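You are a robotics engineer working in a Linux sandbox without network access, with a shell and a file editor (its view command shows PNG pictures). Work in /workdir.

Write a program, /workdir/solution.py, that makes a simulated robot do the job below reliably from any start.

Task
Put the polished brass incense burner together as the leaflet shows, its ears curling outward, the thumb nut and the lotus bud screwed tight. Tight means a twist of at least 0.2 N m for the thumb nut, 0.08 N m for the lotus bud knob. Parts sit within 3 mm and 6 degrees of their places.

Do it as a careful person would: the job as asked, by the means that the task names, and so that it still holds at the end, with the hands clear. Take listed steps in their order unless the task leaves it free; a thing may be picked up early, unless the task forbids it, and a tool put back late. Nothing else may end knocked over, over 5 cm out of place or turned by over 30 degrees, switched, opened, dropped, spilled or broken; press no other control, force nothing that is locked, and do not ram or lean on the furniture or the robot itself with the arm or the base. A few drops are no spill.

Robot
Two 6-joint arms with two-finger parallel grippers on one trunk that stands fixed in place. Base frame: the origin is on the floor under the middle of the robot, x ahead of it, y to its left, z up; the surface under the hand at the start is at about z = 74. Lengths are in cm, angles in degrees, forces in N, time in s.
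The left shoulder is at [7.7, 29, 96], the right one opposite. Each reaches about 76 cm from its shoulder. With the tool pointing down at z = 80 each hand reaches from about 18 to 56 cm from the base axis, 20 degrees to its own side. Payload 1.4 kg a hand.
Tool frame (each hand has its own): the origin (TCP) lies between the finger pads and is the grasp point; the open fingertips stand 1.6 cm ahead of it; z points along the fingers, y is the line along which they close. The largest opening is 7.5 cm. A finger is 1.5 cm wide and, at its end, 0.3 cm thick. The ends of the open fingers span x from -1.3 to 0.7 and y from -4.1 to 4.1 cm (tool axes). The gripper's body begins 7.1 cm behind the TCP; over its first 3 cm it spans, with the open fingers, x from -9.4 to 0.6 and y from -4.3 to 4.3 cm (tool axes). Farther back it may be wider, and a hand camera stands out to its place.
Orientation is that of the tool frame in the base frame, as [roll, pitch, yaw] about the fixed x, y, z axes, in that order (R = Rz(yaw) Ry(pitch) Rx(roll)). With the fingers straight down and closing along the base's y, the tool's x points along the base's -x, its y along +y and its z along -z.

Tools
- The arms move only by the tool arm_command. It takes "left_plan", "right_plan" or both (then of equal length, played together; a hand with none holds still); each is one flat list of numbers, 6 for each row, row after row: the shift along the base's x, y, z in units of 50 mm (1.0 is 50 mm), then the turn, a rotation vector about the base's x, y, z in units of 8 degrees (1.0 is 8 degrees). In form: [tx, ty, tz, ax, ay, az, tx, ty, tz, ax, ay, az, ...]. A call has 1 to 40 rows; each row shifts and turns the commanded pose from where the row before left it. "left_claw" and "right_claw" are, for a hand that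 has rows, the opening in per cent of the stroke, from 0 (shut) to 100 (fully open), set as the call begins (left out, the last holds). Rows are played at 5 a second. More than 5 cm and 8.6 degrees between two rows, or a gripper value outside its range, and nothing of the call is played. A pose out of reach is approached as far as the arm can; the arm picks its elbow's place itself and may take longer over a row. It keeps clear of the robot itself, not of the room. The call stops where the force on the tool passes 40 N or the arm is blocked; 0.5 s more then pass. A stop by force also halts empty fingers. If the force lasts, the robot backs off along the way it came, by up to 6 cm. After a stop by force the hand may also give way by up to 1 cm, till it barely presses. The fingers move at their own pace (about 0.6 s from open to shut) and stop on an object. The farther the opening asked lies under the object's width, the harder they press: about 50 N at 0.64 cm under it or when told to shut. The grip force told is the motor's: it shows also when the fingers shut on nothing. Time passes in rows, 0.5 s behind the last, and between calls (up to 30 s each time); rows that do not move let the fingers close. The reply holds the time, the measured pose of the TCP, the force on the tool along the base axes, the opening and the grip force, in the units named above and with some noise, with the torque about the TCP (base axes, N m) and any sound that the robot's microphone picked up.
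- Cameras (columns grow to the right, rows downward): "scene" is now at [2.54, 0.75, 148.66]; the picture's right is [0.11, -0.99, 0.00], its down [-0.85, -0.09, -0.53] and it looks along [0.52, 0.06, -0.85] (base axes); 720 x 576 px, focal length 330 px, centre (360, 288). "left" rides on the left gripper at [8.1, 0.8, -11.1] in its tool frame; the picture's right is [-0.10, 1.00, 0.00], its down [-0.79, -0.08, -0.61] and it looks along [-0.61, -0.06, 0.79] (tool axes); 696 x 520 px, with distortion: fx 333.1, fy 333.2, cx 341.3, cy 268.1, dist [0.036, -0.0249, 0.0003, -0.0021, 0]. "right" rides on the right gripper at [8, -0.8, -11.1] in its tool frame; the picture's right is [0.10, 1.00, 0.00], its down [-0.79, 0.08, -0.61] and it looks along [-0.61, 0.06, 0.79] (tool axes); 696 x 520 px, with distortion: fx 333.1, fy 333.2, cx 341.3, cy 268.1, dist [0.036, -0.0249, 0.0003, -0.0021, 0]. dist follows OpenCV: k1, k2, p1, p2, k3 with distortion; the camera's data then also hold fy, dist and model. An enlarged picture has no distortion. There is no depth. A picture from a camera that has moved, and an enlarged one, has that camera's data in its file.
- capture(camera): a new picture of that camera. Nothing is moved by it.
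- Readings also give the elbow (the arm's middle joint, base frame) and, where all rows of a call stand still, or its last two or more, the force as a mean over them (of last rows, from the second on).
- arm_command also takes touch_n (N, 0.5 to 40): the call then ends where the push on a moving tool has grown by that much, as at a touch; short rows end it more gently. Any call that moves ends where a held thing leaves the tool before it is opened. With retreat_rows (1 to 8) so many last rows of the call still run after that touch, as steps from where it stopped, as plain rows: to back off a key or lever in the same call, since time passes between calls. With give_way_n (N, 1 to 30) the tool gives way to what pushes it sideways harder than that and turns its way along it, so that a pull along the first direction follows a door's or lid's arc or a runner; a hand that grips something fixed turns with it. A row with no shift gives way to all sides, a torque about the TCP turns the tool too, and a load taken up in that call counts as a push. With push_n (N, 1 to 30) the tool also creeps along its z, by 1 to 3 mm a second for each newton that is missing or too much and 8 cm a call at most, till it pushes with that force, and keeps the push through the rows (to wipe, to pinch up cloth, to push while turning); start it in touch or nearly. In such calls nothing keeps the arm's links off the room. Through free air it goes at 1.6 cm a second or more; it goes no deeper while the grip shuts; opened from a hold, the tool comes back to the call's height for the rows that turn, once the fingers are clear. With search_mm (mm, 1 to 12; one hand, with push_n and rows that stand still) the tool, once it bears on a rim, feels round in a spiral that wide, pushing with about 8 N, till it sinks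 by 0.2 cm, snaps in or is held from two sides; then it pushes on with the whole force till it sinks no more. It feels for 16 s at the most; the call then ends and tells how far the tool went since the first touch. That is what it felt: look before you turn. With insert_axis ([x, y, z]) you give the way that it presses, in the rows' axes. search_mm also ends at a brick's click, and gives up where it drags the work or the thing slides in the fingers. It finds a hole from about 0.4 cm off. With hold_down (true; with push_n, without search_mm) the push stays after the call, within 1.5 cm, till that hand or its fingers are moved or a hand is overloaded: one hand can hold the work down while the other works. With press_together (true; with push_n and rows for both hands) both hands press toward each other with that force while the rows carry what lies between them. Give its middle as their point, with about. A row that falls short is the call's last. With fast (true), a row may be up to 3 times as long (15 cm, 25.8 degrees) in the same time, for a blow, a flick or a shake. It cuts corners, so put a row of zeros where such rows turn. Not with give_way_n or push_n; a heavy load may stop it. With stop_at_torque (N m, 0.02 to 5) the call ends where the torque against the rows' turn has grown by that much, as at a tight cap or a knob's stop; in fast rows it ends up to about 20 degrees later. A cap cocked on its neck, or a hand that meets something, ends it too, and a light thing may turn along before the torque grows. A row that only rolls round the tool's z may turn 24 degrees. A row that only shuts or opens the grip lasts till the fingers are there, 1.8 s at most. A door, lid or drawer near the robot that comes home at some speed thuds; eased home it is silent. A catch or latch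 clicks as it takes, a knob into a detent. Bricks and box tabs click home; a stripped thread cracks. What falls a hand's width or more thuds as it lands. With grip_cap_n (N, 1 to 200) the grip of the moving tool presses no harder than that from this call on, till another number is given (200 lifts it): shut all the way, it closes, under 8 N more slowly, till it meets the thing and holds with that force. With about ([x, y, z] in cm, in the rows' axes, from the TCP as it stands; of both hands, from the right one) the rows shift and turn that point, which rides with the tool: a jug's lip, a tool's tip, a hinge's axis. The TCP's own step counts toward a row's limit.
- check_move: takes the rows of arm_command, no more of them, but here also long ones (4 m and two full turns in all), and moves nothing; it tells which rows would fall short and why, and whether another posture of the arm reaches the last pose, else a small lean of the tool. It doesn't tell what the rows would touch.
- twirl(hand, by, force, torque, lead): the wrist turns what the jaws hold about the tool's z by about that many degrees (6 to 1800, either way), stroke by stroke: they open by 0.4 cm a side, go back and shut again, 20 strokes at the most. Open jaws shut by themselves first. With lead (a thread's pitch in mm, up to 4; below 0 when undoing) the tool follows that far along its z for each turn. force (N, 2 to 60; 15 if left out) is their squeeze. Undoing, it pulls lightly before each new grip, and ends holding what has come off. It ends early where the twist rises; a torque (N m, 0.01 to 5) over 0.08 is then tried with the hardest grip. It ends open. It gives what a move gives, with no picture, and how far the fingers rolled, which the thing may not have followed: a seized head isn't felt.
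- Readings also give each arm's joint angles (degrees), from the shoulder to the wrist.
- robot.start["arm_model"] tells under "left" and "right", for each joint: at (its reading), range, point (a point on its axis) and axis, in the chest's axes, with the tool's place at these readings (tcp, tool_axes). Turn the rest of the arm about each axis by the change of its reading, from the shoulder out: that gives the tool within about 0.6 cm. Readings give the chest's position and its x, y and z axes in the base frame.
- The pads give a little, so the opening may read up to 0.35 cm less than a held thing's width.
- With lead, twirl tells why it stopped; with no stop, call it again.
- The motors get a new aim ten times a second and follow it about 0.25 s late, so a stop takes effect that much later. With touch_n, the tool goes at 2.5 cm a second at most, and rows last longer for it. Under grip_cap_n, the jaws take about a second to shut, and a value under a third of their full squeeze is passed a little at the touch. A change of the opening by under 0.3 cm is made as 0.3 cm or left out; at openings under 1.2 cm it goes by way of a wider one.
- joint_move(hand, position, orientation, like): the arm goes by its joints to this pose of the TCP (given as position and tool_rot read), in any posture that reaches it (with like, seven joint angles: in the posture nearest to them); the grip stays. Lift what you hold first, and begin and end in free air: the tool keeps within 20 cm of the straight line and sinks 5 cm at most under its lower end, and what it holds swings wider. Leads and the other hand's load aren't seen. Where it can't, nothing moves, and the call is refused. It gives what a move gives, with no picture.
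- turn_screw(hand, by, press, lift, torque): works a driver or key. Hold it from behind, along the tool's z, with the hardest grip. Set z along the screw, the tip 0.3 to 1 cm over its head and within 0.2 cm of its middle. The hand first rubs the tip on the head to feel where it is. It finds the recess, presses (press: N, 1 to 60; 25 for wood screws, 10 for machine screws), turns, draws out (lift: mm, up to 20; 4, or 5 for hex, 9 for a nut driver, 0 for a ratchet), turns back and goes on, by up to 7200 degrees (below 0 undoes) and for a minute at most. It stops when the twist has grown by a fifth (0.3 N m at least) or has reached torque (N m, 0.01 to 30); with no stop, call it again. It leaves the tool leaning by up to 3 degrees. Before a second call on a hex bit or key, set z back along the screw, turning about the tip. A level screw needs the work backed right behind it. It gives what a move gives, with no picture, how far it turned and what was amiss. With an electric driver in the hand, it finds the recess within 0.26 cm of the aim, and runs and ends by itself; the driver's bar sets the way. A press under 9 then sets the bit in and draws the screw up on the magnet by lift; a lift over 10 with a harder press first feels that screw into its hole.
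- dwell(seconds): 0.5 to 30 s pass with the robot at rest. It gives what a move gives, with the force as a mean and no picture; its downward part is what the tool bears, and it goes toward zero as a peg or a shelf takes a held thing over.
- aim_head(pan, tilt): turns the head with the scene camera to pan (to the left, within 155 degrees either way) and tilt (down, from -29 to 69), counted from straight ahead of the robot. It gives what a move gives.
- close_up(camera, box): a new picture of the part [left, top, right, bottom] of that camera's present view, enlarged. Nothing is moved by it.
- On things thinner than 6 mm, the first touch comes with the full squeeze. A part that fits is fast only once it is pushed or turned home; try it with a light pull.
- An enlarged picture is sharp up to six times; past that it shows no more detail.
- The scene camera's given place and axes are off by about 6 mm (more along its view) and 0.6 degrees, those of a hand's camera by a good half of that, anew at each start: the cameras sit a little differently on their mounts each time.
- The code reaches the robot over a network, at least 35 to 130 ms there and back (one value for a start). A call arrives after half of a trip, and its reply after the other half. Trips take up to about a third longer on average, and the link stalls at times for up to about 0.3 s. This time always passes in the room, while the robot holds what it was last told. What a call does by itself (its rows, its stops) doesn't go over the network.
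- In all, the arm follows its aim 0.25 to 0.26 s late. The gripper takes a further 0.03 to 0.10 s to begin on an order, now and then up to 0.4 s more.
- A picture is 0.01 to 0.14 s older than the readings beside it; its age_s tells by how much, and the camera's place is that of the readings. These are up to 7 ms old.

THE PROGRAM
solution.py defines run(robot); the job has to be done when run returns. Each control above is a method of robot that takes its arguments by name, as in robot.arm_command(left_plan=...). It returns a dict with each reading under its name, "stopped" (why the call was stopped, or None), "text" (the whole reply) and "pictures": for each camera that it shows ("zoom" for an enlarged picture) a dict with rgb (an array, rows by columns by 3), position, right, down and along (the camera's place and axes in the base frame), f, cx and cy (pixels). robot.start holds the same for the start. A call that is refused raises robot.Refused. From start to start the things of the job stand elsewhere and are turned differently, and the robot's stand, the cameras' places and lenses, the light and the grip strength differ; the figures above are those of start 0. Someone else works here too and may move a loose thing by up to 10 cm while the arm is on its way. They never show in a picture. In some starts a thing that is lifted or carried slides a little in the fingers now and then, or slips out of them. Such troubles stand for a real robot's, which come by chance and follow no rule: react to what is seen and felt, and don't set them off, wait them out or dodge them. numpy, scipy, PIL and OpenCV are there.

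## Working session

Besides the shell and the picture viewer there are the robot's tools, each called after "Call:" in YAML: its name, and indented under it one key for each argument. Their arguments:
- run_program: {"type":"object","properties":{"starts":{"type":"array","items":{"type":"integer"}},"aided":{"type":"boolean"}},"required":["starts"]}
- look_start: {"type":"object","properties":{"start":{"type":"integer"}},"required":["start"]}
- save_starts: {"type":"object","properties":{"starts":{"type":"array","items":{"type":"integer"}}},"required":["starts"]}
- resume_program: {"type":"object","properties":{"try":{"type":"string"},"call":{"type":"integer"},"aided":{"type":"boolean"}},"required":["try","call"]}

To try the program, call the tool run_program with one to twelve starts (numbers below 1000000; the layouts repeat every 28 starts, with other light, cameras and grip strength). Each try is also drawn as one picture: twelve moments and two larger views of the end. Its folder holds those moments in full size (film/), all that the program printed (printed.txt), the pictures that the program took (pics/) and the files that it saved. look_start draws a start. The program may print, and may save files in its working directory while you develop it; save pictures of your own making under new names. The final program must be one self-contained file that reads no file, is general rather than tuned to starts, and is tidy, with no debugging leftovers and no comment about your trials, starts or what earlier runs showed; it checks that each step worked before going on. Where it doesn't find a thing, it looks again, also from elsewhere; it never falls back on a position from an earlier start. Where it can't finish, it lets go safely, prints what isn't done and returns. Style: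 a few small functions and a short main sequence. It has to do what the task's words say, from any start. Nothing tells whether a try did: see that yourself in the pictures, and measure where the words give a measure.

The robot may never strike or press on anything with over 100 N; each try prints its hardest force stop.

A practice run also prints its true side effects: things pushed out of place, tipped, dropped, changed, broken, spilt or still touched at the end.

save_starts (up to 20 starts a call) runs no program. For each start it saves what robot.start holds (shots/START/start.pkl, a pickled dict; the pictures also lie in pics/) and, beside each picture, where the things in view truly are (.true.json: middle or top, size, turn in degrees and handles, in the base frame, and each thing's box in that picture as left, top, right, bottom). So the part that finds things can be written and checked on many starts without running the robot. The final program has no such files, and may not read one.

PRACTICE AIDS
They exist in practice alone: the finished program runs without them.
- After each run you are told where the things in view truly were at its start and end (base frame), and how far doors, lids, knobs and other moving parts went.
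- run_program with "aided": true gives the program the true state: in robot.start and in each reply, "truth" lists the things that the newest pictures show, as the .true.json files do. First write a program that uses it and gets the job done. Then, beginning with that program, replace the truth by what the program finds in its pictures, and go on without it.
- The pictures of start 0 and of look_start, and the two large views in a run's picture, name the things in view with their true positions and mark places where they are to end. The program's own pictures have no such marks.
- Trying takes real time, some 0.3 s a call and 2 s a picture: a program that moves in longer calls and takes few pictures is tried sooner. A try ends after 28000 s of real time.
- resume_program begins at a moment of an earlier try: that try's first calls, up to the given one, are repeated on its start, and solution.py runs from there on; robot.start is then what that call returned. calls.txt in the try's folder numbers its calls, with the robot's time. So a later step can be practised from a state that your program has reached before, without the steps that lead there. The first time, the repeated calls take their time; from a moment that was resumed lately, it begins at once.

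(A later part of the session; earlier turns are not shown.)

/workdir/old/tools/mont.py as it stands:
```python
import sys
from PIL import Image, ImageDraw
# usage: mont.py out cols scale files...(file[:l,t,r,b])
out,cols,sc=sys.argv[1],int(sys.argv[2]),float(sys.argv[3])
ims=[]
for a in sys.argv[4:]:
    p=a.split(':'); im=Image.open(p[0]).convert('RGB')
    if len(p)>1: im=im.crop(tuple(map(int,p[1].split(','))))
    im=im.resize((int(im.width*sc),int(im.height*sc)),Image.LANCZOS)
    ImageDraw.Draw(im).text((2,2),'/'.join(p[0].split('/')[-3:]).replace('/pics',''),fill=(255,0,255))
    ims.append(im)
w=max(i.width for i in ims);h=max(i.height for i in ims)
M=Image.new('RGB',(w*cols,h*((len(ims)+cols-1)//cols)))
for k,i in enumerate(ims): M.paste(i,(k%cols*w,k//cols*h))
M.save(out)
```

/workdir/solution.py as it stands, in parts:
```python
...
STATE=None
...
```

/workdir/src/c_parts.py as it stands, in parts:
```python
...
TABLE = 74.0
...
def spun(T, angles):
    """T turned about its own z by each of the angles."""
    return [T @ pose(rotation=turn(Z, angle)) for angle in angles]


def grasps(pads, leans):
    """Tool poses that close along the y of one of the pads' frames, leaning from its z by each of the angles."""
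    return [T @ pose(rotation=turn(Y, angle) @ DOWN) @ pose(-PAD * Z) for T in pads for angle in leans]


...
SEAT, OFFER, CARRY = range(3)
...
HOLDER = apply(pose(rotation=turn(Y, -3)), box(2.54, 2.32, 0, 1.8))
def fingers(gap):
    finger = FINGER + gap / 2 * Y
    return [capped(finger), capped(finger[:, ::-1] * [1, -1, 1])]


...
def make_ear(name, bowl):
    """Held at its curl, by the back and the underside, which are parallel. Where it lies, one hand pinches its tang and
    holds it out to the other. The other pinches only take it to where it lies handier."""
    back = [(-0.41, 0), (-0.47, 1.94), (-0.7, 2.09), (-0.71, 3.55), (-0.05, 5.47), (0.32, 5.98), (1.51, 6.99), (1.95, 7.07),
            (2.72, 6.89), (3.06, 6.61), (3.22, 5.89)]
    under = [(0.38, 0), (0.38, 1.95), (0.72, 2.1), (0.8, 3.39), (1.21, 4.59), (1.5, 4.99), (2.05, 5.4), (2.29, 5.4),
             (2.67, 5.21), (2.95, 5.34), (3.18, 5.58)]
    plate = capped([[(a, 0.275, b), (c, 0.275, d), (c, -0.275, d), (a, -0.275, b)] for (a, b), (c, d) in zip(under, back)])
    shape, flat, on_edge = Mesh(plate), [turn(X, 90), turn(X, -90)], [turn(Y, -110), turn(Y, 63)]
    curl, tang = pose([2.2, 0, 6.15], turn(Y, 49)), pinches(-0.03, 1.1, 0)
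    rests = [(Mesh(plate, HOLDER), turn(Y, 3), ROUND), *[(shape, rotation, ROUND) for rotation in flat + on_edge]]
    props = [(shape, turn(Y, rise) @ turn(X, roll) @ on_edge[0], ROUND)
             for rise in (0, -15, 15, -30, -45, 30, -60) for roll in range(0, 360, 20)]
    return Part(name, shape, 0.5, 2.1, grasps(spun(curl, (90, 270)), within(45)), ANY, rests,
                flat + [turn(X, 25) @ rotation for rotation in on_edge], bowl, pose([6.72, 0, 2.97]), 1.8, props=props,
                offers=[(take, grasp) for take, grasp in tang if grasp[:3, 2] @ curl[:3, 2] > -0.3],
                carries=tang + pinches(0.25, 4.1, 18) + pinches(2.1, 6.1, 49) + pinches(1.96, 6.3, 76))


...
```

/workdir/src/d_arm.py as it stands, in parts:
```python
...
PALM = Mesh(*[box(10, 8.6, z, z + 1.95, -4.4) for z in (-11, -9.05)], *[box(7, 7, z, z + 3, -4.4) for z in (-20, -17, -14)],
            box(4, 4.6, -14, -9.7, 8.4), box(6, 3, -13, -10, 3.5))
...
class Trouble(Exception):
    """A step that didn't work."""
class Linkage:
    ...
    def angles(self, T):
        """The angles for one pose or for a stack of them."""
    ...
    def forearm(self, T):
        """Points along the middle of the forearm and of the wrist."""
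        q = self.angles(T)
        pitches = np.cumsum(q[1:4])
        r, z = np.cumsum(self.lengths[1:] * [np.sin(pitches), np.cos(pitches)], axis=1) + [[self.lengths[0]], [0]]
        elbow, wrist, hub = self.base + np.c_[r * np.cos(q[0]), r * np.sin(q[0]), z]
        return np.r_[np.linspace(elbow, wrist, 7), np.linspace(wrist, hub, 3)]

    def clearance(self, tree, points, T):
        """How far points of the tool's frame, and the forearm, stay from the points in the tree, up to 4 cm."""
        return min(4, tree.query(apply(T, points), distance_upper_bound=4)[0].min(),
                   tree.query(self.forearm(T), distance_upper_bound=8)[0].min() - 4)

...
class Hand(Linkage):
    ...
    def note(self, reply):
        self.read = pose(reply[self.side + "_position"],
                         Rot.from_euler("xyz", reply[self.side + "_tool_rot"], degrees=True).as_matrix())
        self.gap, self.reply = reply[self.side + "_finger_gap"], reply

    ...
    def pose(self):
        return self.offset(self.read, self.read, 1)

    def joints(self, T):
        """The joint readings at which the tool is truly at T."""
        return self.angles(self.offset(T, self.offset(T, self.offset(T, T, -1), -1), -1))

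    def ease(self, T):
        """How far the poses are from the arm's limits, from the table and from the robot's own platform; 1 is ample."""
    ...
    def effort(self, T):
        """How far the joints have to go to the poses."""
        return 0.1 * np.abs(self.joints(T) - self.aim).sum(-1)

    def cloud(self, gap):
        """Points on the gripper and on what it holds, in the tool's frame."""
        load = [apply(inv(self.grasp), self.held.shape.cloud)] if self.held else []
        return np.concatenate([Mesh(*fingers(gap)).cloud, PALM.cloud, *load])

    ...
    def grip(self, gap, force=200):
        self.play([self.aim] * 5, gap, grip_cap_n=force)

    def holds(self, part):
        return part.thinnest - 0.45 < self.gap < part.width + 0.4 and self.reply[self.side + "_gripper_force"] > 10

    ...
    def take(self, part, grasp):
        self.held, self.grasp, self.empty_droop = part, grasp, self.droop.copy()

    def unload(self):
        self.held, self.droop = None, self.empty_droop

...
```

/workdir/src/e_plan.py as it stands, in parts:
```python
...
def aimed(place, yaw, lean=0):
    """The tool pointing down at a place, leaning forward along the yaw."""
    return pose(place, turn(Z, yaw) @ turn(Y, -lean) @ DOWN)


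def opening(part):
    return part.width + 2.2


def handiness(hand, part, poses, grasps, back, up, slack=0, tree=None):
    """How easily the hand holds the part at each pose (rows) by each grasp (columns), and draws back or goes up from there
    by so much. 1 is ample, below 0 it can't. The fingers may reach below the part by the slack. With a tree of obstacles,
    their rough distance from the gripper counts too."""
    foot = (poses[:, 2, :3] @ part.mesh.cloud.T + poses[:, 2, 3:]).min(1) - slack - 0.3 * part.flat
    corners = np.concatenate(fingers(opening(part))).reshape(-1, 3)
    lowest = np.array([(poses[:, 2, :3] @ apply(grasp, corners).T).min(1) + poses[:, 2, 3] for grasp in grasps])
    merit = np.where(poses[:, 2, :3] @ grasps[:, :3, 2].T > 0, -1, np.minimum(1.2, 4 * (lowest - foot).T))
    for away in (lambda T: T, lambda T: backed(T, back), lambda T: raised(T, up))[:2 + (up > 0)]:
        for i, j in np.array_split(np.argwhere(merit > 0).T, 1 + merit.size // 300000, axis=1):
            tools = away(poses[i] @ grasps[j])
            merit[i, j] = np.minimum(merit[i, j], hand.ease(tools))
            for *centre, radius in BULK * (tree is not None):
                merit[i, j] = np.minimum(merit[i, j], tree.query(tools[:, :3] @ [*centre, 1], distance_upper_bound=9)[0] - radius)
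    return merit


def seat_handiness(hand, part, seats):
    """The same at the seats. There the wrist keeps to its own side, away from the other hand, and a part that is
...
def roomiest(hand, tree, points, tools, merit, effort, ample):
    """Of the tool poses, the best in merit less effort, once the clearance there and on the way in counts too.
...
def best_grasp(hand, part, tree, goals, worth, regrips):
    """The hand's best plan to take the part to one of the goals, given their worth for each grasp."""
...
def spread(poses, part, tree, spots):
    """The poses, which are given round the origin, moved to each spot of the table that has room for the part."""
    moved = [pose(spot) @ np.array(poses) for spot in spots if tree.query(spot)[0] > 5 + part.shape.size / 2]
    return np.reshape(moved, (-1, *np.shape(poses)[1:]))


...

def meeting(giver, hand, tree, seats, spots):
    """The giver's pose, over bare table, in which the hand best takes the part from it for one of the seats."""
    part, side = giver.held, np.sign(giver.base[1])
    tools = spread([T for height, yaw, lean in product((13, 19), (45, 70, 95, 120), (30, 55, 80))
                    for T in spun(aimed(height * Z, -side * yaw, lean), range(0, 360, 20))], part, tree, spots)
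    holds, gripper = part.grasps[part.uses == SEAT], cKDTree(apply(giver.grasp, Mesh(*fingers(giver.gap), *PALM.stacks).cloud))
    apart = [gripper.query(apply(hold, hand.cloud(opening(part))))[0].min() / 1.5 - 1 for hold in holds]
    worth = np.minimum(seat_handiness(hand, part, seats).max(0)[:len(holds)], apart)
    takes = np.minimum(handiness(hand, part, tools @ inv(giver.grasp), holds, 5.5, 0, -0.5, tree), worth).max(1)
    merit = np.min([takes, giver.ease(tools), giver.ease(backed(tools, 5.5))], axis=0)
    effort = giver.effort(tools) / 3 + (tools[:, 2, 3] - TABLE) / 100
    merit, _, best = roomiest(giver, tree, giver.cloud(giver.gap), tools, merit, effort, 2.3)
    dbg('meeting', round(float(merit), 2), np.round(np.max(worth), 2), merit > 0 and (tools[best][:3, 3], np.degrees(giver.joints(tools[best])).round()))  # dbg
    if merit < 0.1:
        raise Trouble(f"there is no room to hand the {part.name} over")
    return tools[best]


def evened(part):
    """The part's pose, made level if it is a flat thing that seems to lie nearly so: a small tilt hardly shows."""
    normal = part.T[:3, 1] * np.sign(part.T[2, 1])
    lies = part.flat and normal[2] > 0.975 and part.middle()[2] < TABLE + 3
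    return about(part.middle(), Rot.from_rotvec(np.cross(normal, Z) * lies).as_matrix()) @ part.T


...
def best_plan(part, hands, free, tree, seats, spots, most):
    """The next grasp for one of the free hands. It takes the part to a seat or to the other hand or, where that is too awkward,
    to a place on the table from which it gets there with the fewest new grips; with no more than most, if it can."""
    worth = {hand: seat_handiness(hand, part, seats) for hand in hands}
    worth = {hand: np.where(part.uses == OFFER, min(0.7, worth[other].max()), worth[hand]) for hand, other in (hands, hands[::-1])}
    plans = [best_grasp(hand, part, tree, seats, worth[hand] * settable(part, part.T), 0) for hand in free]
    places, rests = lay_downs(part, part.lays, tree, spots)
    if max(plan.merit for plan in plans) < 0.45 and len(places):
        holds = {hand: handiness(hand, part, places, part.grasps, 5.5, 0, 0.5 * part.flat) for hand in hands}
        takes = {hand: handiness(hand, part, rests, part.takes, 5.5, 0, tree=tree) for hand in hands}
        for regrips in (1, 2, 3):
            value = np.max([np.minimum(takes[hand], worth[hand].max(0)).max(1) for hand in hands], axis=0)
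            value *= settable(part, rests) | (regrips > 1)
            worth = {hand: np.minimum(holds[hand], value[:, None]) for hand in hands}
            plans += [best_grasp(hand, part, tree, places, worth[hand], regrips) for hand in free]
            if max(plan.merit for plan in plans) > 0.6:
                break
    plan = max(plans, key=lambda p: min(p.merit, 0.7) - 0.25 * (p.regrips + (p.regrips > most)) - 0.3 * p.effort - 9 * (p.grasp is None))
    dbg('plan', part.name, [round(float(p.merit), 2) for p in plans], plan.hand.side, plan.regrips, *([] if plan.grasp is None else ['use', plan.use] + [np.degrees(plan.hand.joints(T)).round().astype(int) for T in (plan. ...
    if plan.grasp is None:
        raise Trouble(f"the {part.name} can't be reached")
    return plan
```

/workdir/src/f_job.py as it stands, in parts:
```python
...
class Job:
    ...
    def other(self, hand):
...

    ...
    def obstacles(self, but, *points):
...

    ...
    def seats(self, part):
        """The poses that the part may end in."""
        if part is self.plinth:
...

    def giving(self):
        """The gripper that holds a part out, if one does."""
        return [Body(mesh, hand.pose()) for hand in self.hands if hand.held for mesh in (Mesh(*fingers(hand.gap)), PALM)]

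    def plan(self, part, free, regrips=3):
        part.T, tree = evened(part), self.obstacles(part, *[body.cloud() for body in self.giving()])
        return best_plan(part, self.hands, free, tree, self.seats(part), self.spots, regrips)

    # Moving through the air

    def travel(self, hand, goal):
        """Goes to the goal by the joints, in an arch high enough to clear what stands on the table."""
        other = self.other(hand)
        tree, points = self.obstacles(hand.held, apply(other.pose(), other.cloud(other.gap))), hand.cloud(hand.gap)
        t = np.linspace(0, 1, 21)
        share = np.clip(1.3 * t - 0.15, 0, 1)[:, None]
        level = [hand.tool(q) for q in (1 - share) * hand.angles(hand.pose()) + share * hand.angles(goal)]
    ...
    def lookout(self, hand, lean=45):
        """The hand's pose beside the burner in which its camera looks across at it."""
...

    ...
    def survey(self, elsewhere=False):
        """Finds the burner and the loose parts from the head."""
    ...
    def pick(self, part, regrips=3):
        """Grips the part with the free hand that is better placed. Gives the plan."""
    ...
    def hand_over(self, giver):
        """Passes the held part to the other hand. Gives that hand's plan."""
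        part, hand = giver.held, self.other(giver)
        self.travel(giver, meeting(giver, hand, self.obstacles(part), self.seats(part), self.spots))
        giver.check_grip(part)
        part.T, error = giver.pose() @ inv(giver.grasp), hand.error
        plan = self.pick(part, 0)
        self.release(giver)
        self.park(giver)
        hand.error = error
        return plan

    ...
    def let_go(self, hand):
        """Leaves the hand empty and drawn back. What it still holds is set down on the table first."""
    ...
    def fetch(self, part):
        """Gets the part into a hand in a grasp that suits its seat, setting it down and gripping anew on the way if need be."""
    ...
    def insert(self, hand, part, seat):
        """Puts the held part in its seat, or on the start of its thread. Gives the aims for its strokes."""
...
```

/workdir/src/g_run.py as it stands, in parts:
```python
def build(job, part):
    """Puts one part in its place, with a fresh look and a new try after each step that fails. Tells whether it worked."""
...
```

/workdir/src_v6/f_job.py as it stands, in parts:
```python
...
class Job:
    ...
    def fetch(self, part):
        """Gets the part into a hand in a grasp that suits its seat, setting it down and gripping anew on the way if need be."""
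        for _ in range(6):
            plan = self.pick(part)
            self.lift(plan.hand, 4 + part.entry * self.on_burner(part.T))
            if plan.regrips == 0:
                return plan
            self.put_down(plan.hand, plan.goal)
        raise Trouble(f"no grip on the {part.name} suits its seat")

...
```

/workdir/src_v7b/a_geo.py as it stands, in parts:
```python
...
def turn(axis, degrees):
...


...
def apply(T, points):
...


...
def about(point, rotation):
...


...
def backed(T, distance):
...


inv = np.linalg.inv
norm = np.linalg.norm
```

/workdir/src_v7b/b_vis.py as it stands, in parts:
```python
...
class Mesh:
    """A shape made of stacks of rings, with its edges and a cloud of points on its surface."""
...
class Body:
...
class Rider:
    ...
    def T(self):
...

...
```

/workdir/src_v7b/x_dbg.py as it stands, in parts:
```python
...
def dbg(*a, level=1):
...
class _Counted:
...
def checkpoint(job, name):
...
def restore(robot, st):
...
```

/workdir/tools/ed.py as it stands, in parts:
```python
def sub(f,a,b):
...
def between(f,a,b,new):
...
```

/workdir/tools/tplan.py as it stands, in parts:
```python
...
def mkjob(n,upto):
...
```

```bash
cd /workdir && cat > tools/tear4.py <<'E'
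import sys; sys.path.insert(0,'/workdir/tools')
from tplan import *
builtins.dbg=lambda *a,level=1: None
from collections import Counter
for n,which in ((11,4),(1,5),(3,5)):
    job=mkjob(n,which); p=job.parts[which]; job.holders.append(Body(Mesh(HOLDER),p.T)); p.mesh=p.shape
    job.spots=[s for s in job.spots if s[0]<37]
    for g in job.hands:
        h=job.other(g); sw=seat_handiness(h,p,job.seats(p))
        if sw.max()<0.3: continue
        offers=np.unique(p.grasps[p.uses==OFFER].round(4)+0,axis=0); out=[]
        for grasp in offers:
            g.take(p,grasp); g.gap=0.8; g.read=job.lookout(g)
            try:
                g.read=meeting(g,h,job.obstacles(p),job.seats(p),job.spots); p.T=g.read@inv(g.grasp)
                plan=best_grasp(h,p,job.obstacles(p,*[b.cloud() for b in job.giving()]),job.seats(p),np.where(p.uses==SEAT,sw,-1),0); out.append((round(float(plan.merit),2),int(g.read[1,3])))
            except Trouble: out.append(None)
        g.unload(); print(n,which,g.side,out,flush=True)
E
python3 - <<'E'
import sys; sys.path.insert(0,'tools')
from ed import *
sub('e_plan.py',"effort = giver.effort(tools) / 3 + (tools[:, 2, 3] - TABLE) / 100","effort = giver.effort(tools) / 3 + np.abs(tools[:, 1:3, 3] - [0, TABLE]).sum(1) / 100")
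E
export OMP_NUM_THREADS=1; time python3 tools/tear4.py
```

```text
11 4 left [(1.1, 10), None, (1.2, 10), (1.2, 15), (1.2, 10), (1.2, 10), None, (1.2, 10), (0.82, 10), (1.2, 10), (1.2, 10), (1.1, 10), (-1.0, -25), (1.2, 10), (-1.0, -35), (-1.0, -40), (1.2, 15), (1.2, 10), (0.56, 10), (1.1, 10), (0.28, 10), (1.2, 10), (0.11, 10), (1.06, 10), (0.52, 35), (0.92, 10), (0.83, 35), None, (-1.0, -30), (1.2, 10), (1.2, 10), (1.2, 10), None, (1.2, 10), None]
11 4 right [(0.94, 10), (-1.0, 10), (1.2, 10), (0.3, 10), (-1.0, 10), (0.71, -35), None, (0.77, -25), (0.7, 10), (0.86, -25), (0.9, 10), (0.94, -25), (0.86, 10), (0.94, -25), (0.09, 10), (0.14, 10), (-1.0, 10), (-1.0, 10), (0.94, 25), (0.94, 10), (1.2, 10), (-1.0, 10), (1.2, 10), (-1.0, 10), (1.2, 10), (0.01, 10), (0.86, 10), None, (0.39, 10), (-1.0, 10), (-1.0, 10), (1.2, 10), (-1.0, 20), (0.83, 10), None]
1 5 left [(0.46, 10), None, (1.2, 10), (1.2, 15), (1.2, 10), (1.2, 10), None, (1.2, 10), (0.82, 10), (1.2, 10), (1.2, 10), (1.1, 10), (-1.0, -25), (1.2, 10), (-1.0, -25), (-1.0, -40), (1.2, 15), (1.2, 10), (0.57, 10), (1.11, 10), (0.28, 10), (1.2, 10), (0.1, 10), (1.06, 10), (0.52, 35), (0.92, 10), (0.83, 35), None, (-1.0, -25), (1.2, 10), (1.2, 10), (1.2, 10), None, (1.2, 10), None]
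3 5 right [(0.94, 10), (-1.0, 10), (1.2, 10), (0.3, 10), (-1.0, 10), (0.71, -35), None, (0.77, -25), (0.7, 10), (0.86, -25), (0.9, 10), (0.94, -25), (0.86, 10), (0.94, -25), (0.09, 10), (0.14, 10), (-1.0, 10), (-1.0, 10), (0.94, 25), (0.94, 10), (1.2, 10), (-1.0, 10), (1.2, 10), (-1.0, 10), (1.2, 10), (0.01, 10), (0.86, 10), None, (0.39, 10), (-1.0, 10), (-1.0, 10), (1.2, 10), (-1.0, 20), (0.83, 10), None]
real	4m3.073s
user	3m58.590s
sys	0m4.334s
```

```bash
cd /workdir && cat > tools/tear5.py <<'E'
import sys; sys.path.insert(0,'/workdir/tools')
from tplan import *
builtins.dbg=lambda *a,level=1: None
for n,which in ((11,4),):
    job=mkjob(n,which); p=job.parts[which]; p.mesh=p.shape; tree=job.obstacles(p); seats=job.seats(p); holds=p.grasps[p.uses==SEAT]
    for h in job.hands:
        sw=seat_handiness(h,p,seats); pts=h.cloud(p.width+.8)
        print(h.side,'ease',sw.max(0)[:38].reshape(2,19).round(1),sep='\n')
        print(np.reshape([roomiest(h,tree,pts[pts[:,2]<-.5],seats@hold,m,0*m,.6)[0] for hold,m in zip(holds,sw.T)],(2,19)).round(1))
    print(holds[[0,9,18,19,28,37],:3,2].round(2), holds[[9,28],:3,0].round(2))
    for grasp in np.unique(p.grasps[p.uses==OFFER].round(4)+0,axis=0):
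        gr=cKDTree(apply(grasp,Mesh(*fingers(.8),*PALM.stacks).cloud))
        print('z',grasp[:3,2].round(1),'x',grasp[:3,0].round(1),''.join(str(int(min(4,gr.query(apply(hold,h.cloud(4.3)))[0].min())*2)) for hold in holds))
E
export OMP_NUM_THREADS=1; time python3 tools/tear5.py
```

```text
left
ease
[[-1.  -0.3 -0.4  0.2  0.7  0.7  0.6  0.6  0.8  0.9  0.9  0.9  0.7  0.4  0.1 -0.2 -0.5 -0.8 -1.2]
 [ 0.1  0.7  0.9  0.7  0.6  0.6  0.8  0.9  0.9  1.   1.1  1.2  1.2  1.2  1.2  1.2  1.2  1.2  1.2]]
[[-1.  -1.  -1.   0.2  0.7  0.7  0.6  0.6  0.8  0.9  0.9  0.9  0.7  0.4  0.1 -1.  -1.  -1.  -1. ]
 [ 0.1  0.7  0.9  0.7  0.6  0.6  0.8  0.9  0.9  1.   1.1  1.2  1.2  1.2  1.2  1.2  1.2  1.2  1.2]]
right
ease
[[-0.1 -0.4 -0.1  0.2  0.6  0.9  1.2  1.2  1.1  0.6  0.1 -0.4 -0.2 -0.3 -0.4 -0.5 -0.7 -0.9 -1.3]
 [-0.1 -0.5 -0.8 -1.2 -1.5 -1.6 -1.7 -1.9 -2.  -2.2 -2.5 -2.8 -3.1 -3.6 -4.  -4.1 -4.2 -4.4 -3.8]]
[[-1.  -1.  -1.   0.2  0.6  0.9  1.2  1.2  1.1  0.6  0.1 -1.  -1.  -1.  -1.  -1.  -1.  -1.  -1. ]
 [-1.  -1.  -1.  -1.  -1.  -1.  -1.  -1.  -1.  -1.  -1.  -1.  -1.  -1.  -1.  -1.  -1.  -1.  -1. ]]
[[-0.53  0.71 -0.46]
 [-0.75  0.   -0.66]
 [-0.53 -0.71 -0.46]
 [-0.53 -0.71 -0.46]
 [-0.75  0.   -0.66]
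 [-0.53  0.71 -0.46]] [[-0. -1.  0.]
 [ 0.  1. -0.]]
z [-0.8  0.   0.6] x [-0.6  0.  -0.8] 33333334443333333333333333333333333333
z [0.9 0.  0.4] x [-0.4  0.   0.9] 77777777777777777777777777777777777777
z [ 0.9  0.  -0.4] x [-0.4  0.  -0.9] 44444444444444444444444444444444444444
z [1.  0.  0.2] x [-0.2  0.   1. ] 77777777777777776667777777777777777777
z [ 1.   0.  -0.2] x [-0.2  0.  -1. ] 66666666666666666666666666666666666666
z [ 0.  -0.9 -0.4] x [ 0.  -0.4  0.9] 66666543221000000000024566666666666666
z [ 0.   0.9 -0.4] x [ 0.  -0.4 -0.9] 00000112233333222222221000000000000000
z [ 0.  -1.  -0.2] x [ 0.  -0.2  1. ] 66666665421000000001123466666666666666
z [ 0.   1.  -0.2] x [ 0.  -0.2 -1. ] 00002344444444444444445443210000000000
z [ 0. -1.  0.] x [0. 0. 1.] 66666666664310000000013466666666666666
z [0. 1. 0.] x [ 0.  0. -1.] 00012444455555555545555555542100000000
z [ 0.  -1.   0.2] x [0.  0.2 1. ] 66666666666665311000014666666666666666
z [0.  1.  0.2] x [ 0.   0.2 -1. ] 00024555555555555555555555555543210000
z [ 0.  -0.9  0.4] x [0.  0.4 0.9] 55555566666655555320255556666666655555
z [0.  0.9 0.4] x [ 0.   0.4 -0.9] 01355555555565555555555556655555420100
z [0.  0.8 0.6] x [ 0.   0.6 -0.8] 35666666666666666556666666666666653200
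z [1. 0. 0.] x [0. 0. 1.] 77777777777777777777777777777777777777
z [1. 0. 0.] x [ 0.  0. -1.] 76777777777777666677777777777777777766
z [ 0.  -0.8  0.6] x [ 0.  -0.6 -0.8] 66666666666666532003566666666666666666
z [ 0.  -0.9  0.4] x [ 0.  -0.4 -0.9] 55555565555554201000135555555566555555
z [0.  0.9 0.4] x [ 0.  -0.4  0.9] 02555556666665555555555566666666555531
z [ 0.  -1.   0.2] x [ 0.  -0.2 -1. ] 55555555555432000000012455555555555555
z [0.  1.  0.2] x [ 0.  -0.2  1. ] 00146666666666666666666666666666531100
z [ 0. -1.  0.] x [ 0.  0. -1.] 45555555421000000000001245555555555555
z [0. 1. 0.] x [0. 0. 1.] 00134666666666666666666666666431000000
z [ 0.  -1.  -0.2] x [ 0.   0.2 -1. ] 44444432100000000000001234444444554444
z [ 0.   1.  -0.2] x [0.  0.2 1. ] 11234666666666666666666666542100000000
z [ 0.  -0.9 -0.4] x [ 0.   0.4 -0.9] 22210000000000000000000011223322222222
z [ 0.   0.9 -0.4] x [0.  0.4 0.9] 00245666666666666666666654322100000000
z [ 1.   0.  -0.2] x [0.2 0.  1. ] 77777777777777777777777777777777777777
z [1.  0.  0.2] x [ 0.2  0.  -1. ] 76777777777777666677777777777777777777
z [ 0.9  0.  -0.4] x [0.4 0.  0.9] 77777777888777777777777777788777777777
z [0.9 0.  0.4] x [ 0.4  0.  -0.9] 77777777777777777777777777777777777777
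z [ 0.8  0.  -0.6] x [0.6 0.  0.8] 77777777888777777777777777788877777777
z [0.8 0.  0.6] x [ 0.6  0.  -0.8] 77777777887777777777777777778777777777
real	0m6.480s
user	0m6.352s
sys	0m0.120s
```

```bash
cd /workdir && cat > tools/tear4.py <<'E'
import sys; sys.path.insert(0,'/workdir/tools')
from tplan import *
builtins.dbg=lambda *a,level=1: None
for n,which in ((11,4),):
    job=mkjob(n,which); p=job.parts[which]; job.holders.append(Body(Mesh(HOLDER),p.T)); p.mesh=p.shape
    job.spots=[s for s in job.spots if s[0]<37]
    for g in [job.hands[int(sys.argv[1])]]:
        h=job.other(g); sw=seat_handiness(h,p,job.seats(p))
        for grasp in np.unique(p.grasps[p.uses==OFFER].round(4)+0,axis=0):
            g.take(p,grasp); g.gap=0.8; g.read=job.lookout(g); s=f'{g.side} z {grasp[:3,2].round(1)} x {grasp[:3,0].round(1)}'
            try:
                g.read=meeting(g,h,job.obstacles(p),job.seats(p),job.spots); p.T=g.read@inv(g.grasp)
                t1=job.obstacles(p); t2=cKDTree(np.concatenate([b.cloud() for b in job.giving()]))
                plan=best_grasp(h,p,job.obstacles(p,*[b.cloud() for b in job.giving()]),job.seats(p),np.where(p.uses==SEAT,sw,-1),0)
                if plan.merit<.6:
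                    m=np.minimum(handiness(h,p,p.T[None],p.takes[:38],5.5,0)[0],sw.max(0)[:38]); j=m.argmax(); T=p.T@p.takes[j]; w=h.cloud(4.3)
                    print(s,round(float(plan.merit),2),g.read[:3,3],'best',j,m[j].round(2),np.round([h.clearance(t,w,backed(T,b)) for t in (t1,t2) for b in (0,5.5)],1),np.round([t.query(h.forearm(T))[0].min() for t in (t1,t2)],1))
            except Trouble: print(s,None)
E
export OMP_NUM_THREADS=1; (python3 tools/tear4.py 0 > /tmp/a0 &); python3 tools/tear4.py 1; sleep 8; cat /tmp/a0
```

```text
right z [0.9 0.  0.4] x [-0.4  0.   0.9] -1.0 [36. 10. 87.] best 37 0.7 [4.  4.  3.7 4. ] [34.2 20.1]
right z [1.  0.  0.2] x [-0.2  0.   1. ] 0.3 [36. 10. 93.] best 37 1.2 [4.  4.  3.6 4. ] [36.7 20.1]
right z [ 1.   0.  -0.2] x [-0.2  0.  -1. ] -1.0 [36. 10. 87.] best 32 1.18 [4.  4.  3.3 4. ] [36.5 20. ]
right z [ 0.   0.9 -0.4] x [ 0.  -0.4 -0.9] None
right z [0.  0.9 0.4] x [ 0.   0.4 -0.9] 0.09 [36. 10. 87.] best 35 1.2 [4.  4.  0.5 3.4] [26.1 10.2]
right z [0.  0.8 0.6] x [ 0.   0.6 -0.8] 0.14 [36. 10. 87.] best 32 1.2 [4. 4. 3. 4.] [33.8 15.6]
right z [1. 0. 0.] x [0. 0. 1.] -1.0 [36. 10. 87.] best 35 0.97 [4.  4.  3.5 4. ] [35.6 20.7]
right z [1. 0. 0.] x [ 0.  0. -1.] -1.0 [36. 10. 93.] best 30 1.2 [4.  4.  3.6 4. ] [38.  21.9]
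right z [ 0.  -1.   0.2] x [ 0.  -0.2 -1. ] -1.0 [31. 10. 87.] best 30 1.2 [4.  4.  2.8 4. ] [35.7 21.3]
right z [ 0. -1.  0.] x [ 0.  0. -1.] -1.0 [31. 10. 87.] best 30 1.2 [4.  4.  2.6 4. ] [35.3 19.5]
right z [ 0.  -1.  -0.2] x [ 0.   0.2 -1. ] 0.01 [26. 10. 87.] best 30 1.2 [4.  4.  2.5 4. ] [33.5 17.5]
right z [ 0.  -0.9 -0.4] x [ 0.   0.4 -0.9] None
right z [ 0.   0.9 -0.4] x [0.  0.4 0.9] 0.39 [31. 10. 87.] best 30 1.2 [4.  4.  0.4 3.7] [31.3 12.3]
right z [ 1.   0.  -0.2] x [0.2 0.  1. ] -1.0 [36. 10. 87.] best 37 1.2 [4.  4.  3.7 4. ] [34.9 20.2]
right z [1.  0.  0.2] x [ 0.2  0.  -1. ] -1.0 [36. 10. 93.] best 33 1.1 [4.  4.  3.5 4. ] [38.5 21.2]
right z [0.9 0.  0.4] x [ 0.4  0.  -0.9] -1.0 [36. 20. 87.] best 36 0.53 [4.  4.  3.7 4. ] [43.4 20.4]
right z [0.8 0.  0.6] x [ 0.6  0.  -0.8] None
left z [0.9 0.  0.4] x [-0.4  0.   0.9] None
left z [ 0.   0.9 -0.4] x [ 0.  -0.4 -0.9] None
left z [0.  1.  0.2] x [ 0.   0.2 -1. ] -1.0 [ 31. -25.  87.] best 5 0.92 [4.  4.  2.7 4. ] [31.4 16.9]
left z [0.  0.9 0.4] x [ 0.   0.4 -0.9] -1.0 [ 36. -35.  87.] best 6 1.09 [4.  4.  2.8 4. ] [38.7 19.8]
left z [0.  0.8 0.6] x [ 0.   0.6 -0.8] -1.0 [ 31. -40.  87.] best 6 1.05 [4.  4.  3.1 4. ] [45.4 21.6]
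left z [ 0.  -0.8  0.6] x [ 0.  -0.6 -0.8] 0.56 [36. 10. 87.] best 9 0.56 [4.  4.  3.2 4. ] [15.7 19.5]
left z [0.  0.9 0.4] x [ 0.  -0.4  0.9] 0.28 [26. 10. 93.] best 4 0.28 [4.  4.  2.9 4. ] [27.3 20.3]
left z [0.  1.  0.2] x [ 0.  -0.2  1. ] 0.11 [26. 10. 87.] best 3 0.11 [4.  4.  2.1 4. ] [25.6 17.4]
left z [0. 1. 0.] x [0. 0. 1.] 0.52 [31. 35. 93.] best 9 0.52 [4.  4.  3.3 4. ] [23.5 20.9]
left z [ 0.  -0.9 -0.4] x [ 0.   0.4 -0.9] None
left z [ 0.   0.9 -0.4] x [0.  0.4 0.9] -1.0 [ 36. -30.  87.] best 5 0.74 [4.  4.  3.1 4. ] [30.6 14.2]
left z [0.9 0.  0.4] x [ 0.4  0.  -0.9] None
left z [0.8 0.  0.6] x [ 0.6  0.  -0.8] None
```

```bash
cd /workdir && python3 - <<'E'
import sys; sys.path.insert(0,'tools')
from ed import *
sub('e_plan.py','''    foot = (poses[:, 2, :3] @ part.mesh.cloud.T + poses[:, 2, 3:]).min(1) - slack - 0.3 * part.flat
''','''    foot = (poses[:, 2, :3] @ part.mesh.cloud.T + poses[:, 2, 3:]).min(1) - slack
    if part.flat:
        foot = np.minimum(foot - 0.3, TABLE + 2)
''')
between('e_plan.py','def meeting(','    merit = np.min([takes','''def taking_worth(giver, hand, seats):
    """What each grasp (columns) is worth to the hand for each seat (rows), while the giver holds the part."""
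    part = giver.held
    gripper = cKDTree(apply(giver.grasp, Mesh(*fingers(giver.gap), *PALM.stacks).cloud))
    worth, points = seat_handiness(hand, part, seats), hand.cloud(opening(part))
    for j in np.flatnonzero(part.uses == SEAT):
        worth[:, j] = np.minimum(worth[:, j], gripper.query(apply(part.takes[j], points))[0].min() - 1.5)
    return worth


def meeting(giver, hand, tree, seats, spots):
    """The giver's pose, over bare table, in which the hand best takes the part from it for one of the seats."""
    part, side, worth = giver.held, np.sign(giver.base[1]), taking_worth(giver, hand, seats).max(0)
    tools = spread([T for height, yaw, lean in product((13, 19), (45, 70, 95, 120), (25, 45, 65, 85))
                    for T in spun(aimed(height * Z, -side * yaw, lean), range(0, 360, 20))], part, tree, spots)
    takes = handiness(hand, part, tools @ inv(giver.grasp), part.takes[worth >= min(0.3, worth.max())], 5.5, 0, tree=tree)
    takes = np.minimum(takes, worth[worth >= min(0.3, worth.max())]).max(1)
''')
sub('e_plan.py','''    takes = handiness(hand, part, tools @ inv(giver.grasp), part.takes[worth >= min(0.3, worth.max())], 5.5, 0, tree=tree)
    takes = np.minimum(takes, worth[worth >= min(0.3, worth.max())]).max(1)
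''','''    best = np.argsort(-worth)[:30]
    takes = np.minimum(handiness(hand, part, tools @ inv(giver.grasp), part.takes[best], 5.5, 0, tree=tree), worth[best]).max(1)
''')
sub('e_plan.py','''    best = np.argsort(-worth)[:30]
    takes = np.minimum(handiness(hand, part, tools @ inv(giver.grasp), part.takes[best], 5.5, 0, tree=tree), worth[best]).max(1)
''','''    holds = np.argsort(-worth)[:30]
    takes = np.minimum(handiness(hand, part, tools @ inv(giver.grasp), part.takes[holds], 5.5, 0, tree=tree), worth[holds]).max(1)
''')
sub('c_parts.py','curl[:3, 2] > -0.3','curl[:3, 2] > -0.2')
between('e_plan.py','    plan = max(plans, key','    return plan\n\n\ndef xx' if 0 else None,'''    dbg('plans', [round(float(p.merit), 2) for p in plans], level=2)  # dbg
    return max(plans, key=lambda p: min(p.merit, 0.7) - 0.25 * (p.regrips + (p.regrips > most)) - 0.3 * p.effort - 9 * (p.grasp is None))
''')
between('f_job.py','    def giving(self','    # Moving through','''    def giving(self):
        """The gripper that holds a part out, if one does."""
        return [Body(mesh, hand.pose()) for hand in self.hands if hand.held for mesh in (Mesh(*fingers(hand.gap)), PALM)]

    def plan(self, part, free, regrips=3):
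        part.T, tree, seats = evened(part), self.obstacles(part), self.seats(part)
        if self.giving():
            plan = best_grasp(free[0], part, tree, seats, taking_worth(self.other(free[0]), free[0], seats), 0)
        else:
            plan = best_plan(part, self.hands, free, tree, seats, self.spots, regrips)
        if plan.grasp is None:
            raise Trouble(f"the {part.name} can't be reached")
        dbg('plan', part.name, round(float(plan.merit), 2), plan.hand.side, plan.regrips, 'use', plan.use, *[np.degrees(plan.hand.joints(T)).round().astype(int) for T in (plan.start @ plan.take, plan.goal @ plan.grasp)], plan.goal[:3, 3].round(), plan.goal[:3, 2].round(1))  # dbg
        return plan

''')
sub('f_job.py','plan = self.pick(part, 0)','plan = self.pick(part)')
E
cat > tools/tear4.py <<'E'
import sys; sys.path.insert(0,'/workdir/tools')
from tplan import *
builtins.dbg=lambda *a,level=1: None
for n,which in ((11,4),):
    job=mkjob(n,which); p=job.parts[which]; job.holders.append(Body(Mesh(HOLDER),p.T)); p.mesh=p.shape
    job.spots=[s for s in job.spots if s[0]<37]
    for g in [job.hands[int(sys.argv[1])]]:
        h=job.other(g); ok=[]
        for grasp in np.unique(p.grasps[p.uses==OFFER].round(4)+0,axis=0):
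            g.take(p,grasp); g.gap=0.8; g.read=job.lookout(g); s=f'{g.side} z {grasp[:3,2].round(1)} x {grasp[:3,0].round(1)}'
            try:
                g.read=meeting(g,h,job.obstacles(p),job.seats(p),job.spots); p.T=g.read@inv(g.grasp)
                plan=job.plan(p,[h]); T=p.T@plan.take
                d=min(norm(g.forearm(g.read)[:,None]-h.forearm(T),axis=2).ravel())
                if plan.merit<.6 or d<20: print(s,round(float(plan.merit),2),g.read[:3,3],round(d))
                else: ok.append((round(float(plan.merit),1),int(g.read[1,3])))
            except Trouble as e: print(s,e)
        print(ok)
E
export OMP_NUM_THREADS=1; (python3 tools/tear4.py 0 > /tmp/a0 &); python3 tools/tear4.py 1; sleep 8; cat /tmp/a0
```

```text
right z [-0.8  0.   0.6] x [-0.6  0.  -0.8] 0.51 [36. 10. 87.] 23
[(1.2, 10), (0.7, 10), (1.2, 10), (1.2, 10), (0.7, -25), (0.9, 10), (0.9, 10), (0.9, 10), (0.9, -25), (1.1, 10), (0.9, -25), (1.2, 10), (1.2, 10), (1.2, 10), (1.2, 10), (1.2, 10), (0.9, 10), (1.2, 10), (0.9, 10), (1.2, 10), (1.2, 10), (0.9, 10), (1.0, 10), (0.9, 10), (1.2, 10), (1.2, 10), (1.2, 10), (1.2, 10), (1.2, 10), (1.2, 10)]
```

```bash
cd /workdir && sleep 15; cat /tmp/a0; cat > tools/exp5.py <<'E'
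def run(robot):
    robot = _Counted(robot)
    job = restore(robot, STATE); _CALLS[0]=324
    for h in job.hands:
        h.note(robot.start); h.aim=h.angles(h.read)+h.droop
    ear=job.parts[5]; job.holders.append(Body(Mesh(HOLDER),ear.T)); ear.mesh=ear.shape
    job.survey(); checkpoint(job,'dropped')
    build(job,ear)
E
python3 tools/build.py dev tools/exp5.py runs/037_start16/ck_first_ear.pkl
```

```text
resume at call 309
```

Call:
resume_program:
  try: "037_start16"
  call: 324

```text
start 16: the program ran to its end; ended at 1119 s after 49 calls; force stops 0; side effects: none; picture: runs/042_start16/film.png
truly, at the start (base frame, cm): brass plinth middle [51.2, 16.1, 79.0], turned -90.0 degrees; burner stem middle [35.6, 49.9, 76.0], turned -164.0 degrees; burner bowl middle [54.5, 45.7, 78.1], turned -71.0 degrees; burner ear middle [57.6, 0.0, 78.3], turned 90.0 degrees; burner ear middle [57.6, -9.9, 78.3], turned -90.0 degrees; pierced burner lid middle [43.2, -1.0, 77.6], turned 102.0 degrees; thumb nut middle [54.1, -12.2, 76.3], turned 3.0 degrees; lotus bud knob middle [44.6, -12.5, 76.8], turned -90.0 degrees; square red lacquer board middle [51.4, -5.0, 75.3], turned -90.0 degrees; long red lacquer board middle [53.1, 41.5, 74.4], turned -89.0 degrees
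truly, at the end (base frame, cm): brass plinth middle [30.5, -10.3, 79.0], turned -65.0 degrees; burner stem middle [30.6, -10.2, 78.2], turned 114.0 degrees; burner bowl middle [30.5, -10.3, 83.5], turned -68.0 degrees; burner ear middle [27.4, -2.8, 86.6], turned 112.0 degrees; burner ear middle [33.6, -17.8, 86.6], turned -68.0 degrees; pierced burner lid middle [43.1, -1.0, 77.6], turned 102.0 degrees; thumb nut middle [30.5, -10.3, 84.1], turned 58.0 degrees; lotus bud knob middle [44.5, -12.5, 76.8], turned -90.0 degrees; square red lacquer board middle [51.3, -5.0, 75.3], turned -90.0 degrees
```

```bash
cd /workdir; cat /tmp/a0; cut -c1-200 runs/042_start16/log.txt; python3 tools/mont.py v/a.png 3 0.8 runs/042_start16/d00[2-7]*.jpg
```

```text
left z [-0.8  0.   0.6] x [-0.6  0.  -0.8] 0.51 [26. 10. 87.] 24
left z [ 0.  -0.8  0.6] x [ 0.  -0.6 -0.8] 0.58 [36. 10. 87.] 31
left z [0.  0.9 0.4] x [ 0.  -0.4  0.9] 0.58 [26. 10. 93.] 30
left z [0.  1.  0.2] x [ 0.  -0.2  1. ] 0.55 [26. 10. 93.] 29
left z [0. 1. 0.] x [0. 0. 1.] 0.53 [26. 10. 93.] 25
left z [ 0.  -1.  -0.2] x [ 0.   0.2 -1. ] 0.54 [36. 10. 87.] 26
left z [ 0.   1.  -0.2] x [0.  0.2 1. ] 0.55 [ 36. -30.  87.] 28
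[(1.2, 25), (0.7, 10), (1.2, 25), (1.2, 10), (1.2, 10), (0.9, 10), (1.2, 10), (1.0, 10), (1.2, 10), (0.9, 10), (1.2, 10), (1.2, -35), (1.2, -40), (1.2, 15), (1.2, 10), (1.2, 10), (1.2, 10), (1.1, 10), (1.2, 10), (1.2, 10), (1.2, 10), (0.9, 10), (1.2, 10), (0.9, 10)]
      . find [0.7  0.55 0.55]
[330 10s] burner [ 0.08  0.09  0.07 -0.35  0.11  0.29]
      . find [0.97 0.5 ]
      . find [0.87 0.5 ]
      . find [0.87 0.5  0.27]
[330 45s] survey 54 [('second', [56.0, -4.0, 77.0, -0.9]), ('lid', [42.0, -1.0, 77.0, 1.0]), ('lotus ', [43.0, -12.0, 76.0, 1.0])]
[330 45s] CHECKPOINT dropped call 330
      . plans [-1.0, 0.7]
[330 46s] plan second ear 0.7 right 0 use 1 [ 17  61  50  51 -25 101] [  71  118    0  202   31 -149] [27. -3. 83.] [0. 0. 1.]
      . travel right [48.21 -6.17 83.15] [ 15.  42.  78.  43. -26.  99.] [2.5, 2.5, 2.5, 2.5, 2.5, 2.5]
      .    guesses [0.33 0.35 0.9 ] [-23. -14. 169.]
[333 65s] look second ear 0.87 jump [-0.88 -0.11 -0.3  -0.11  0.22 -0.79] part [55.62 -3.71 77.46] [ 0.27 -0.35 -0.9 ] -0.245 
      . plans [0.7]
[333 66s] plan second ear 0.7 right 0 use 1 [ 17  64  43  56 -24 100] [  71  118    0  203   32 -148] [27. -3. 83.] [0. 0. 1.]
[337 75s] grip second ear 0.5 53.3 [ 0.25  0.29 -0.19  0.19 -0.53 -0.07]
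[338 79s] lift 0.5 [ 0.19 -0.22 -0.17  0.13  0.12 -0.01]
[338 84s] meeting 0.5 0.5 (array([26., 10., 87.]), array([ 59.,  38.,  64.,  59., -13., -14.]))
      . travel right [26. 10. 87.] [ 59.  38.  64.  59. -13. -14.] [1.9, 1.9, 1.9, 1.9, 1.9, 1.8]
[339 95s] plan second ear 0.5 left 0 use 0 [-4 32 97 75 52 18] [-64  -1 133   0   3  93] [27. -3. 83.] [0. 0. 1.]
      . travel left [28.71 20.63 90.16] [ 4. 33. 88. 91. 49. 29.] [2.5, 2.5, 2.5, 2.5, 2.5, 2.5]
      .    guesses [0.49 0.85] [ 28. 132.]
[342 105s] look second ear 0.82 jump [ 0.28 -1.15 -0.1   1.83 -0.5  -1.35] part [26.42 13.03 86.49] [ 0.18  0.95 -0.26] -0.144 
[342 106s] plan second ear 0.5 left 0 use 0 [-1 33 97 77 53 22] [-61  -2 133   2   5  93] [27. -3. 83.] [0. 0. 1.]
      .    guesses [0.82] [120.]
[344 110s] look second ear 0.81 jump [-0.03  0.16  0.04  0.19 -0.23  0.29] part [26.42 13.03 86.49] [ 0.18  0.95 -0.26] -0.145 
[346 116s] grip second ear 2.23 52.6 [-0.04 -0.02  0.03  0.    0.52  0.15]
      . travel right [ 26. -44.  98.] [-35.   9.  80.  93.   1.  -5.] [2.5, 2.5, 2.5, 2.5, 2.5, 2.5]
      . travel left [25.48 -0.87 93.78] [-64.  -8. 128.  13.   3.  93.] [1.0, 1.4, 1.4, 1.4, 1.4, 1.3]
      . travel right [ 25.61 -31.53  95.  ] [ -31.   -6.  107.   95.  -42. -110.] [2.5, 2.5, 2.5, 2.5, 2.5, 2.5]
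      .    guesses [0.29 0.73] [-122.  361.]
      .    guesses [0.89] [117.]
      .    guesses [0.19 0.27 0.61 0.61 0.61 0.62 0.61 0.62] [-222. -148.  235.  238.  235.  253.  235.  245.]
[355 159s] observe [0.85 0.81] [0.89 0.88] jump [-1.34 -1.43 -0.17 -0.09  0.31 -0.34] slid [ 0.02 -0.06 -0.38  1.7  -0.75 -0.02]
      .    guesses [0.73] [389.]
      .    guesses [0.84] [134.]
      .    guesses [0.77] [417.]
[359 182s] observe [0.8  0.77] [0.88 0.81] jump [ 0.01  0.18  0.   -0.16 -0.15  0.32] slid [ 0.03 -0.01 -0.07  0.16 -0.89  0.55]
[359 182s]    miss [-0.09 -0.21 -0.22] [0.28 0.03 0.6 ]
[361 197s]    sink 1.4 [ 0.05 -0.08  1.72 -0.14 -0.48  0.01] 2.21
[362 205s]    sink 1.12 [ 0.08 -0.1   1.71 -0.41 -0.38  0.21] 2.21
[363 223s]    rub [-0.07  0.09  1.37  0.53  0.18 -0.09]
[364 232s]    sink 0.77 [ 0.01 -0.02  0.81  0.22 -0.08  0.01] 2.21
[365 239s]    sink 0.21 [ 0.   -0.    0.11  0.27  0.05  0.01] 2.21
[366 246s]    sink -0.4 [ 0.02 -0.04 -0.04 -0.19 -0.38  0.11] 2.21
      .    guesses [0.71] [382.]
      .    guesses [0.69 0.69 0.69 0.68 0.41] [94. 95. 93. 91.  3.]
      .    guesses [0.77] [416.]
[368 250s] observe [0.79 0.78] [0.84 0.81] jump [ 0.09  0.05  0.09 -0.14  0.18 -0.03] slid [-0.03 -0.06  0.06  0.48  0.29  0.04]
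[368 250s]    seated [ 0.06 -0.03 -0.03  0.2  -0.19  0.28] 
      .    guesses [0.78] [427.]
      .    guesses [0.62 0.63 0.63 0.63 0.63 0.63] [291. 306. 302. 302. 304. 307.]
[373 271s] observe [0.82 0.8 ] [0.84 0.85] jump [-0.14 -0.18 -0.08 -0.16  0.09 -0.03] slid 
[373 271s]    confirm [ 0.01  0.05 -0.02 -2.12 -1.25 -0.59] 
[373 271s] CHECKPOINT second_ear call 373
```

View /workdir/v/a.png

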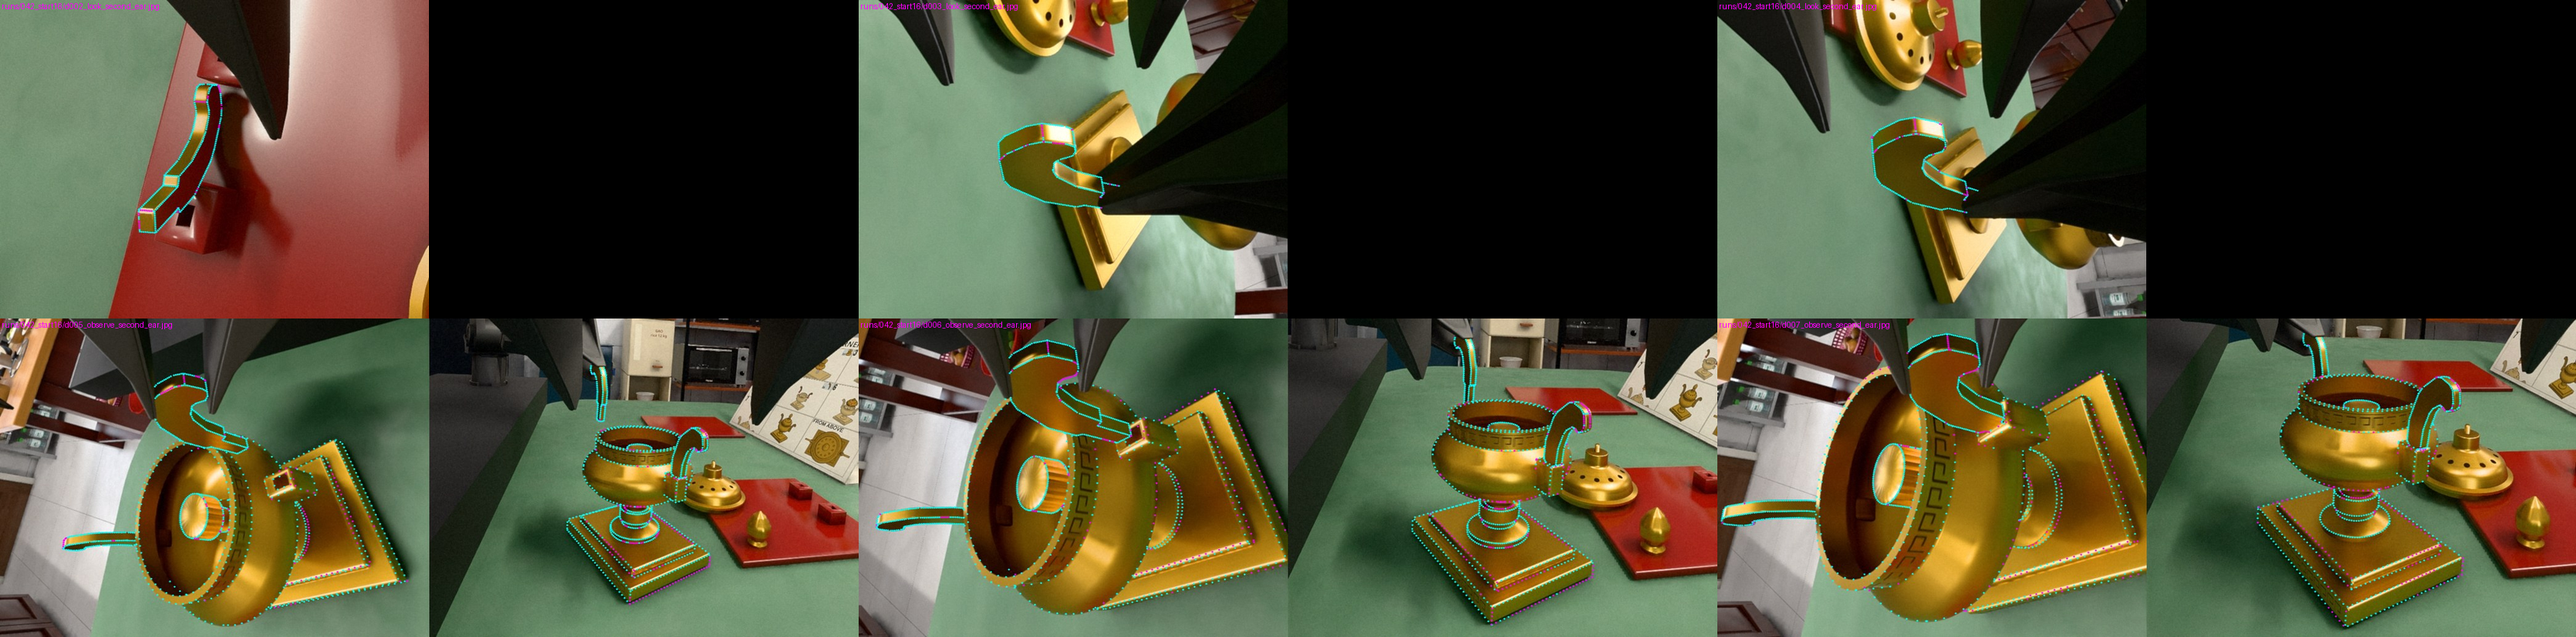

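```bash
cd /workdir && cp -r src src_v8
cat > tools/exp7.py <<'E'
def run(robot):
    robot = _Counted(robot)
    job = restore(robot, STATE); _CALLS[0]=324
    for h in job.hands:
        h.note(robot.start); h.aim=h.angles(h.read)+h.droop
    ear=job.parts[5]; home=ear.T; job.holders.append(Body(Mesh(HOLDER),ear.T)); ear.mesh=ear.shape
    rng=np.random.default_rng(SEED)
    for k in range(7):
        for attempt in range(5):
            try:
                for h in sorted(job.hands,key=lambda h:h.held is not None): job.let_go(h)
                job.survey(attempt%3==2); checkpoint(job,f'at{_CALLS[0]}')
                hand=job.fetch(ear).hand; dbg('FETCHED',k,attempt); break
            except Trouble as t: dbg('TROUBLE',t)
        else: return
        if k==6: return
        while True:
            T=pose([rng.uniform(-6,0),rng.uniform(-5,3),rng.uniform(3,8)])@about(home[:3,3],turn(Z,rng.uniform(-50,50))@turn(X,rng.uniform(-15,15)))@home
            if hand.ease(T@hand.grasp)>0.2: break
        job.travel(hand,T@hand.grasp); ear.T=T; hand.unload(); hand.grip(7.4)
SEED=1
E
python3 tools/build.py dev tools/exp7.py runs/037_start16/ck_first_ear.pkl
```

```text
resume at call 309
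```

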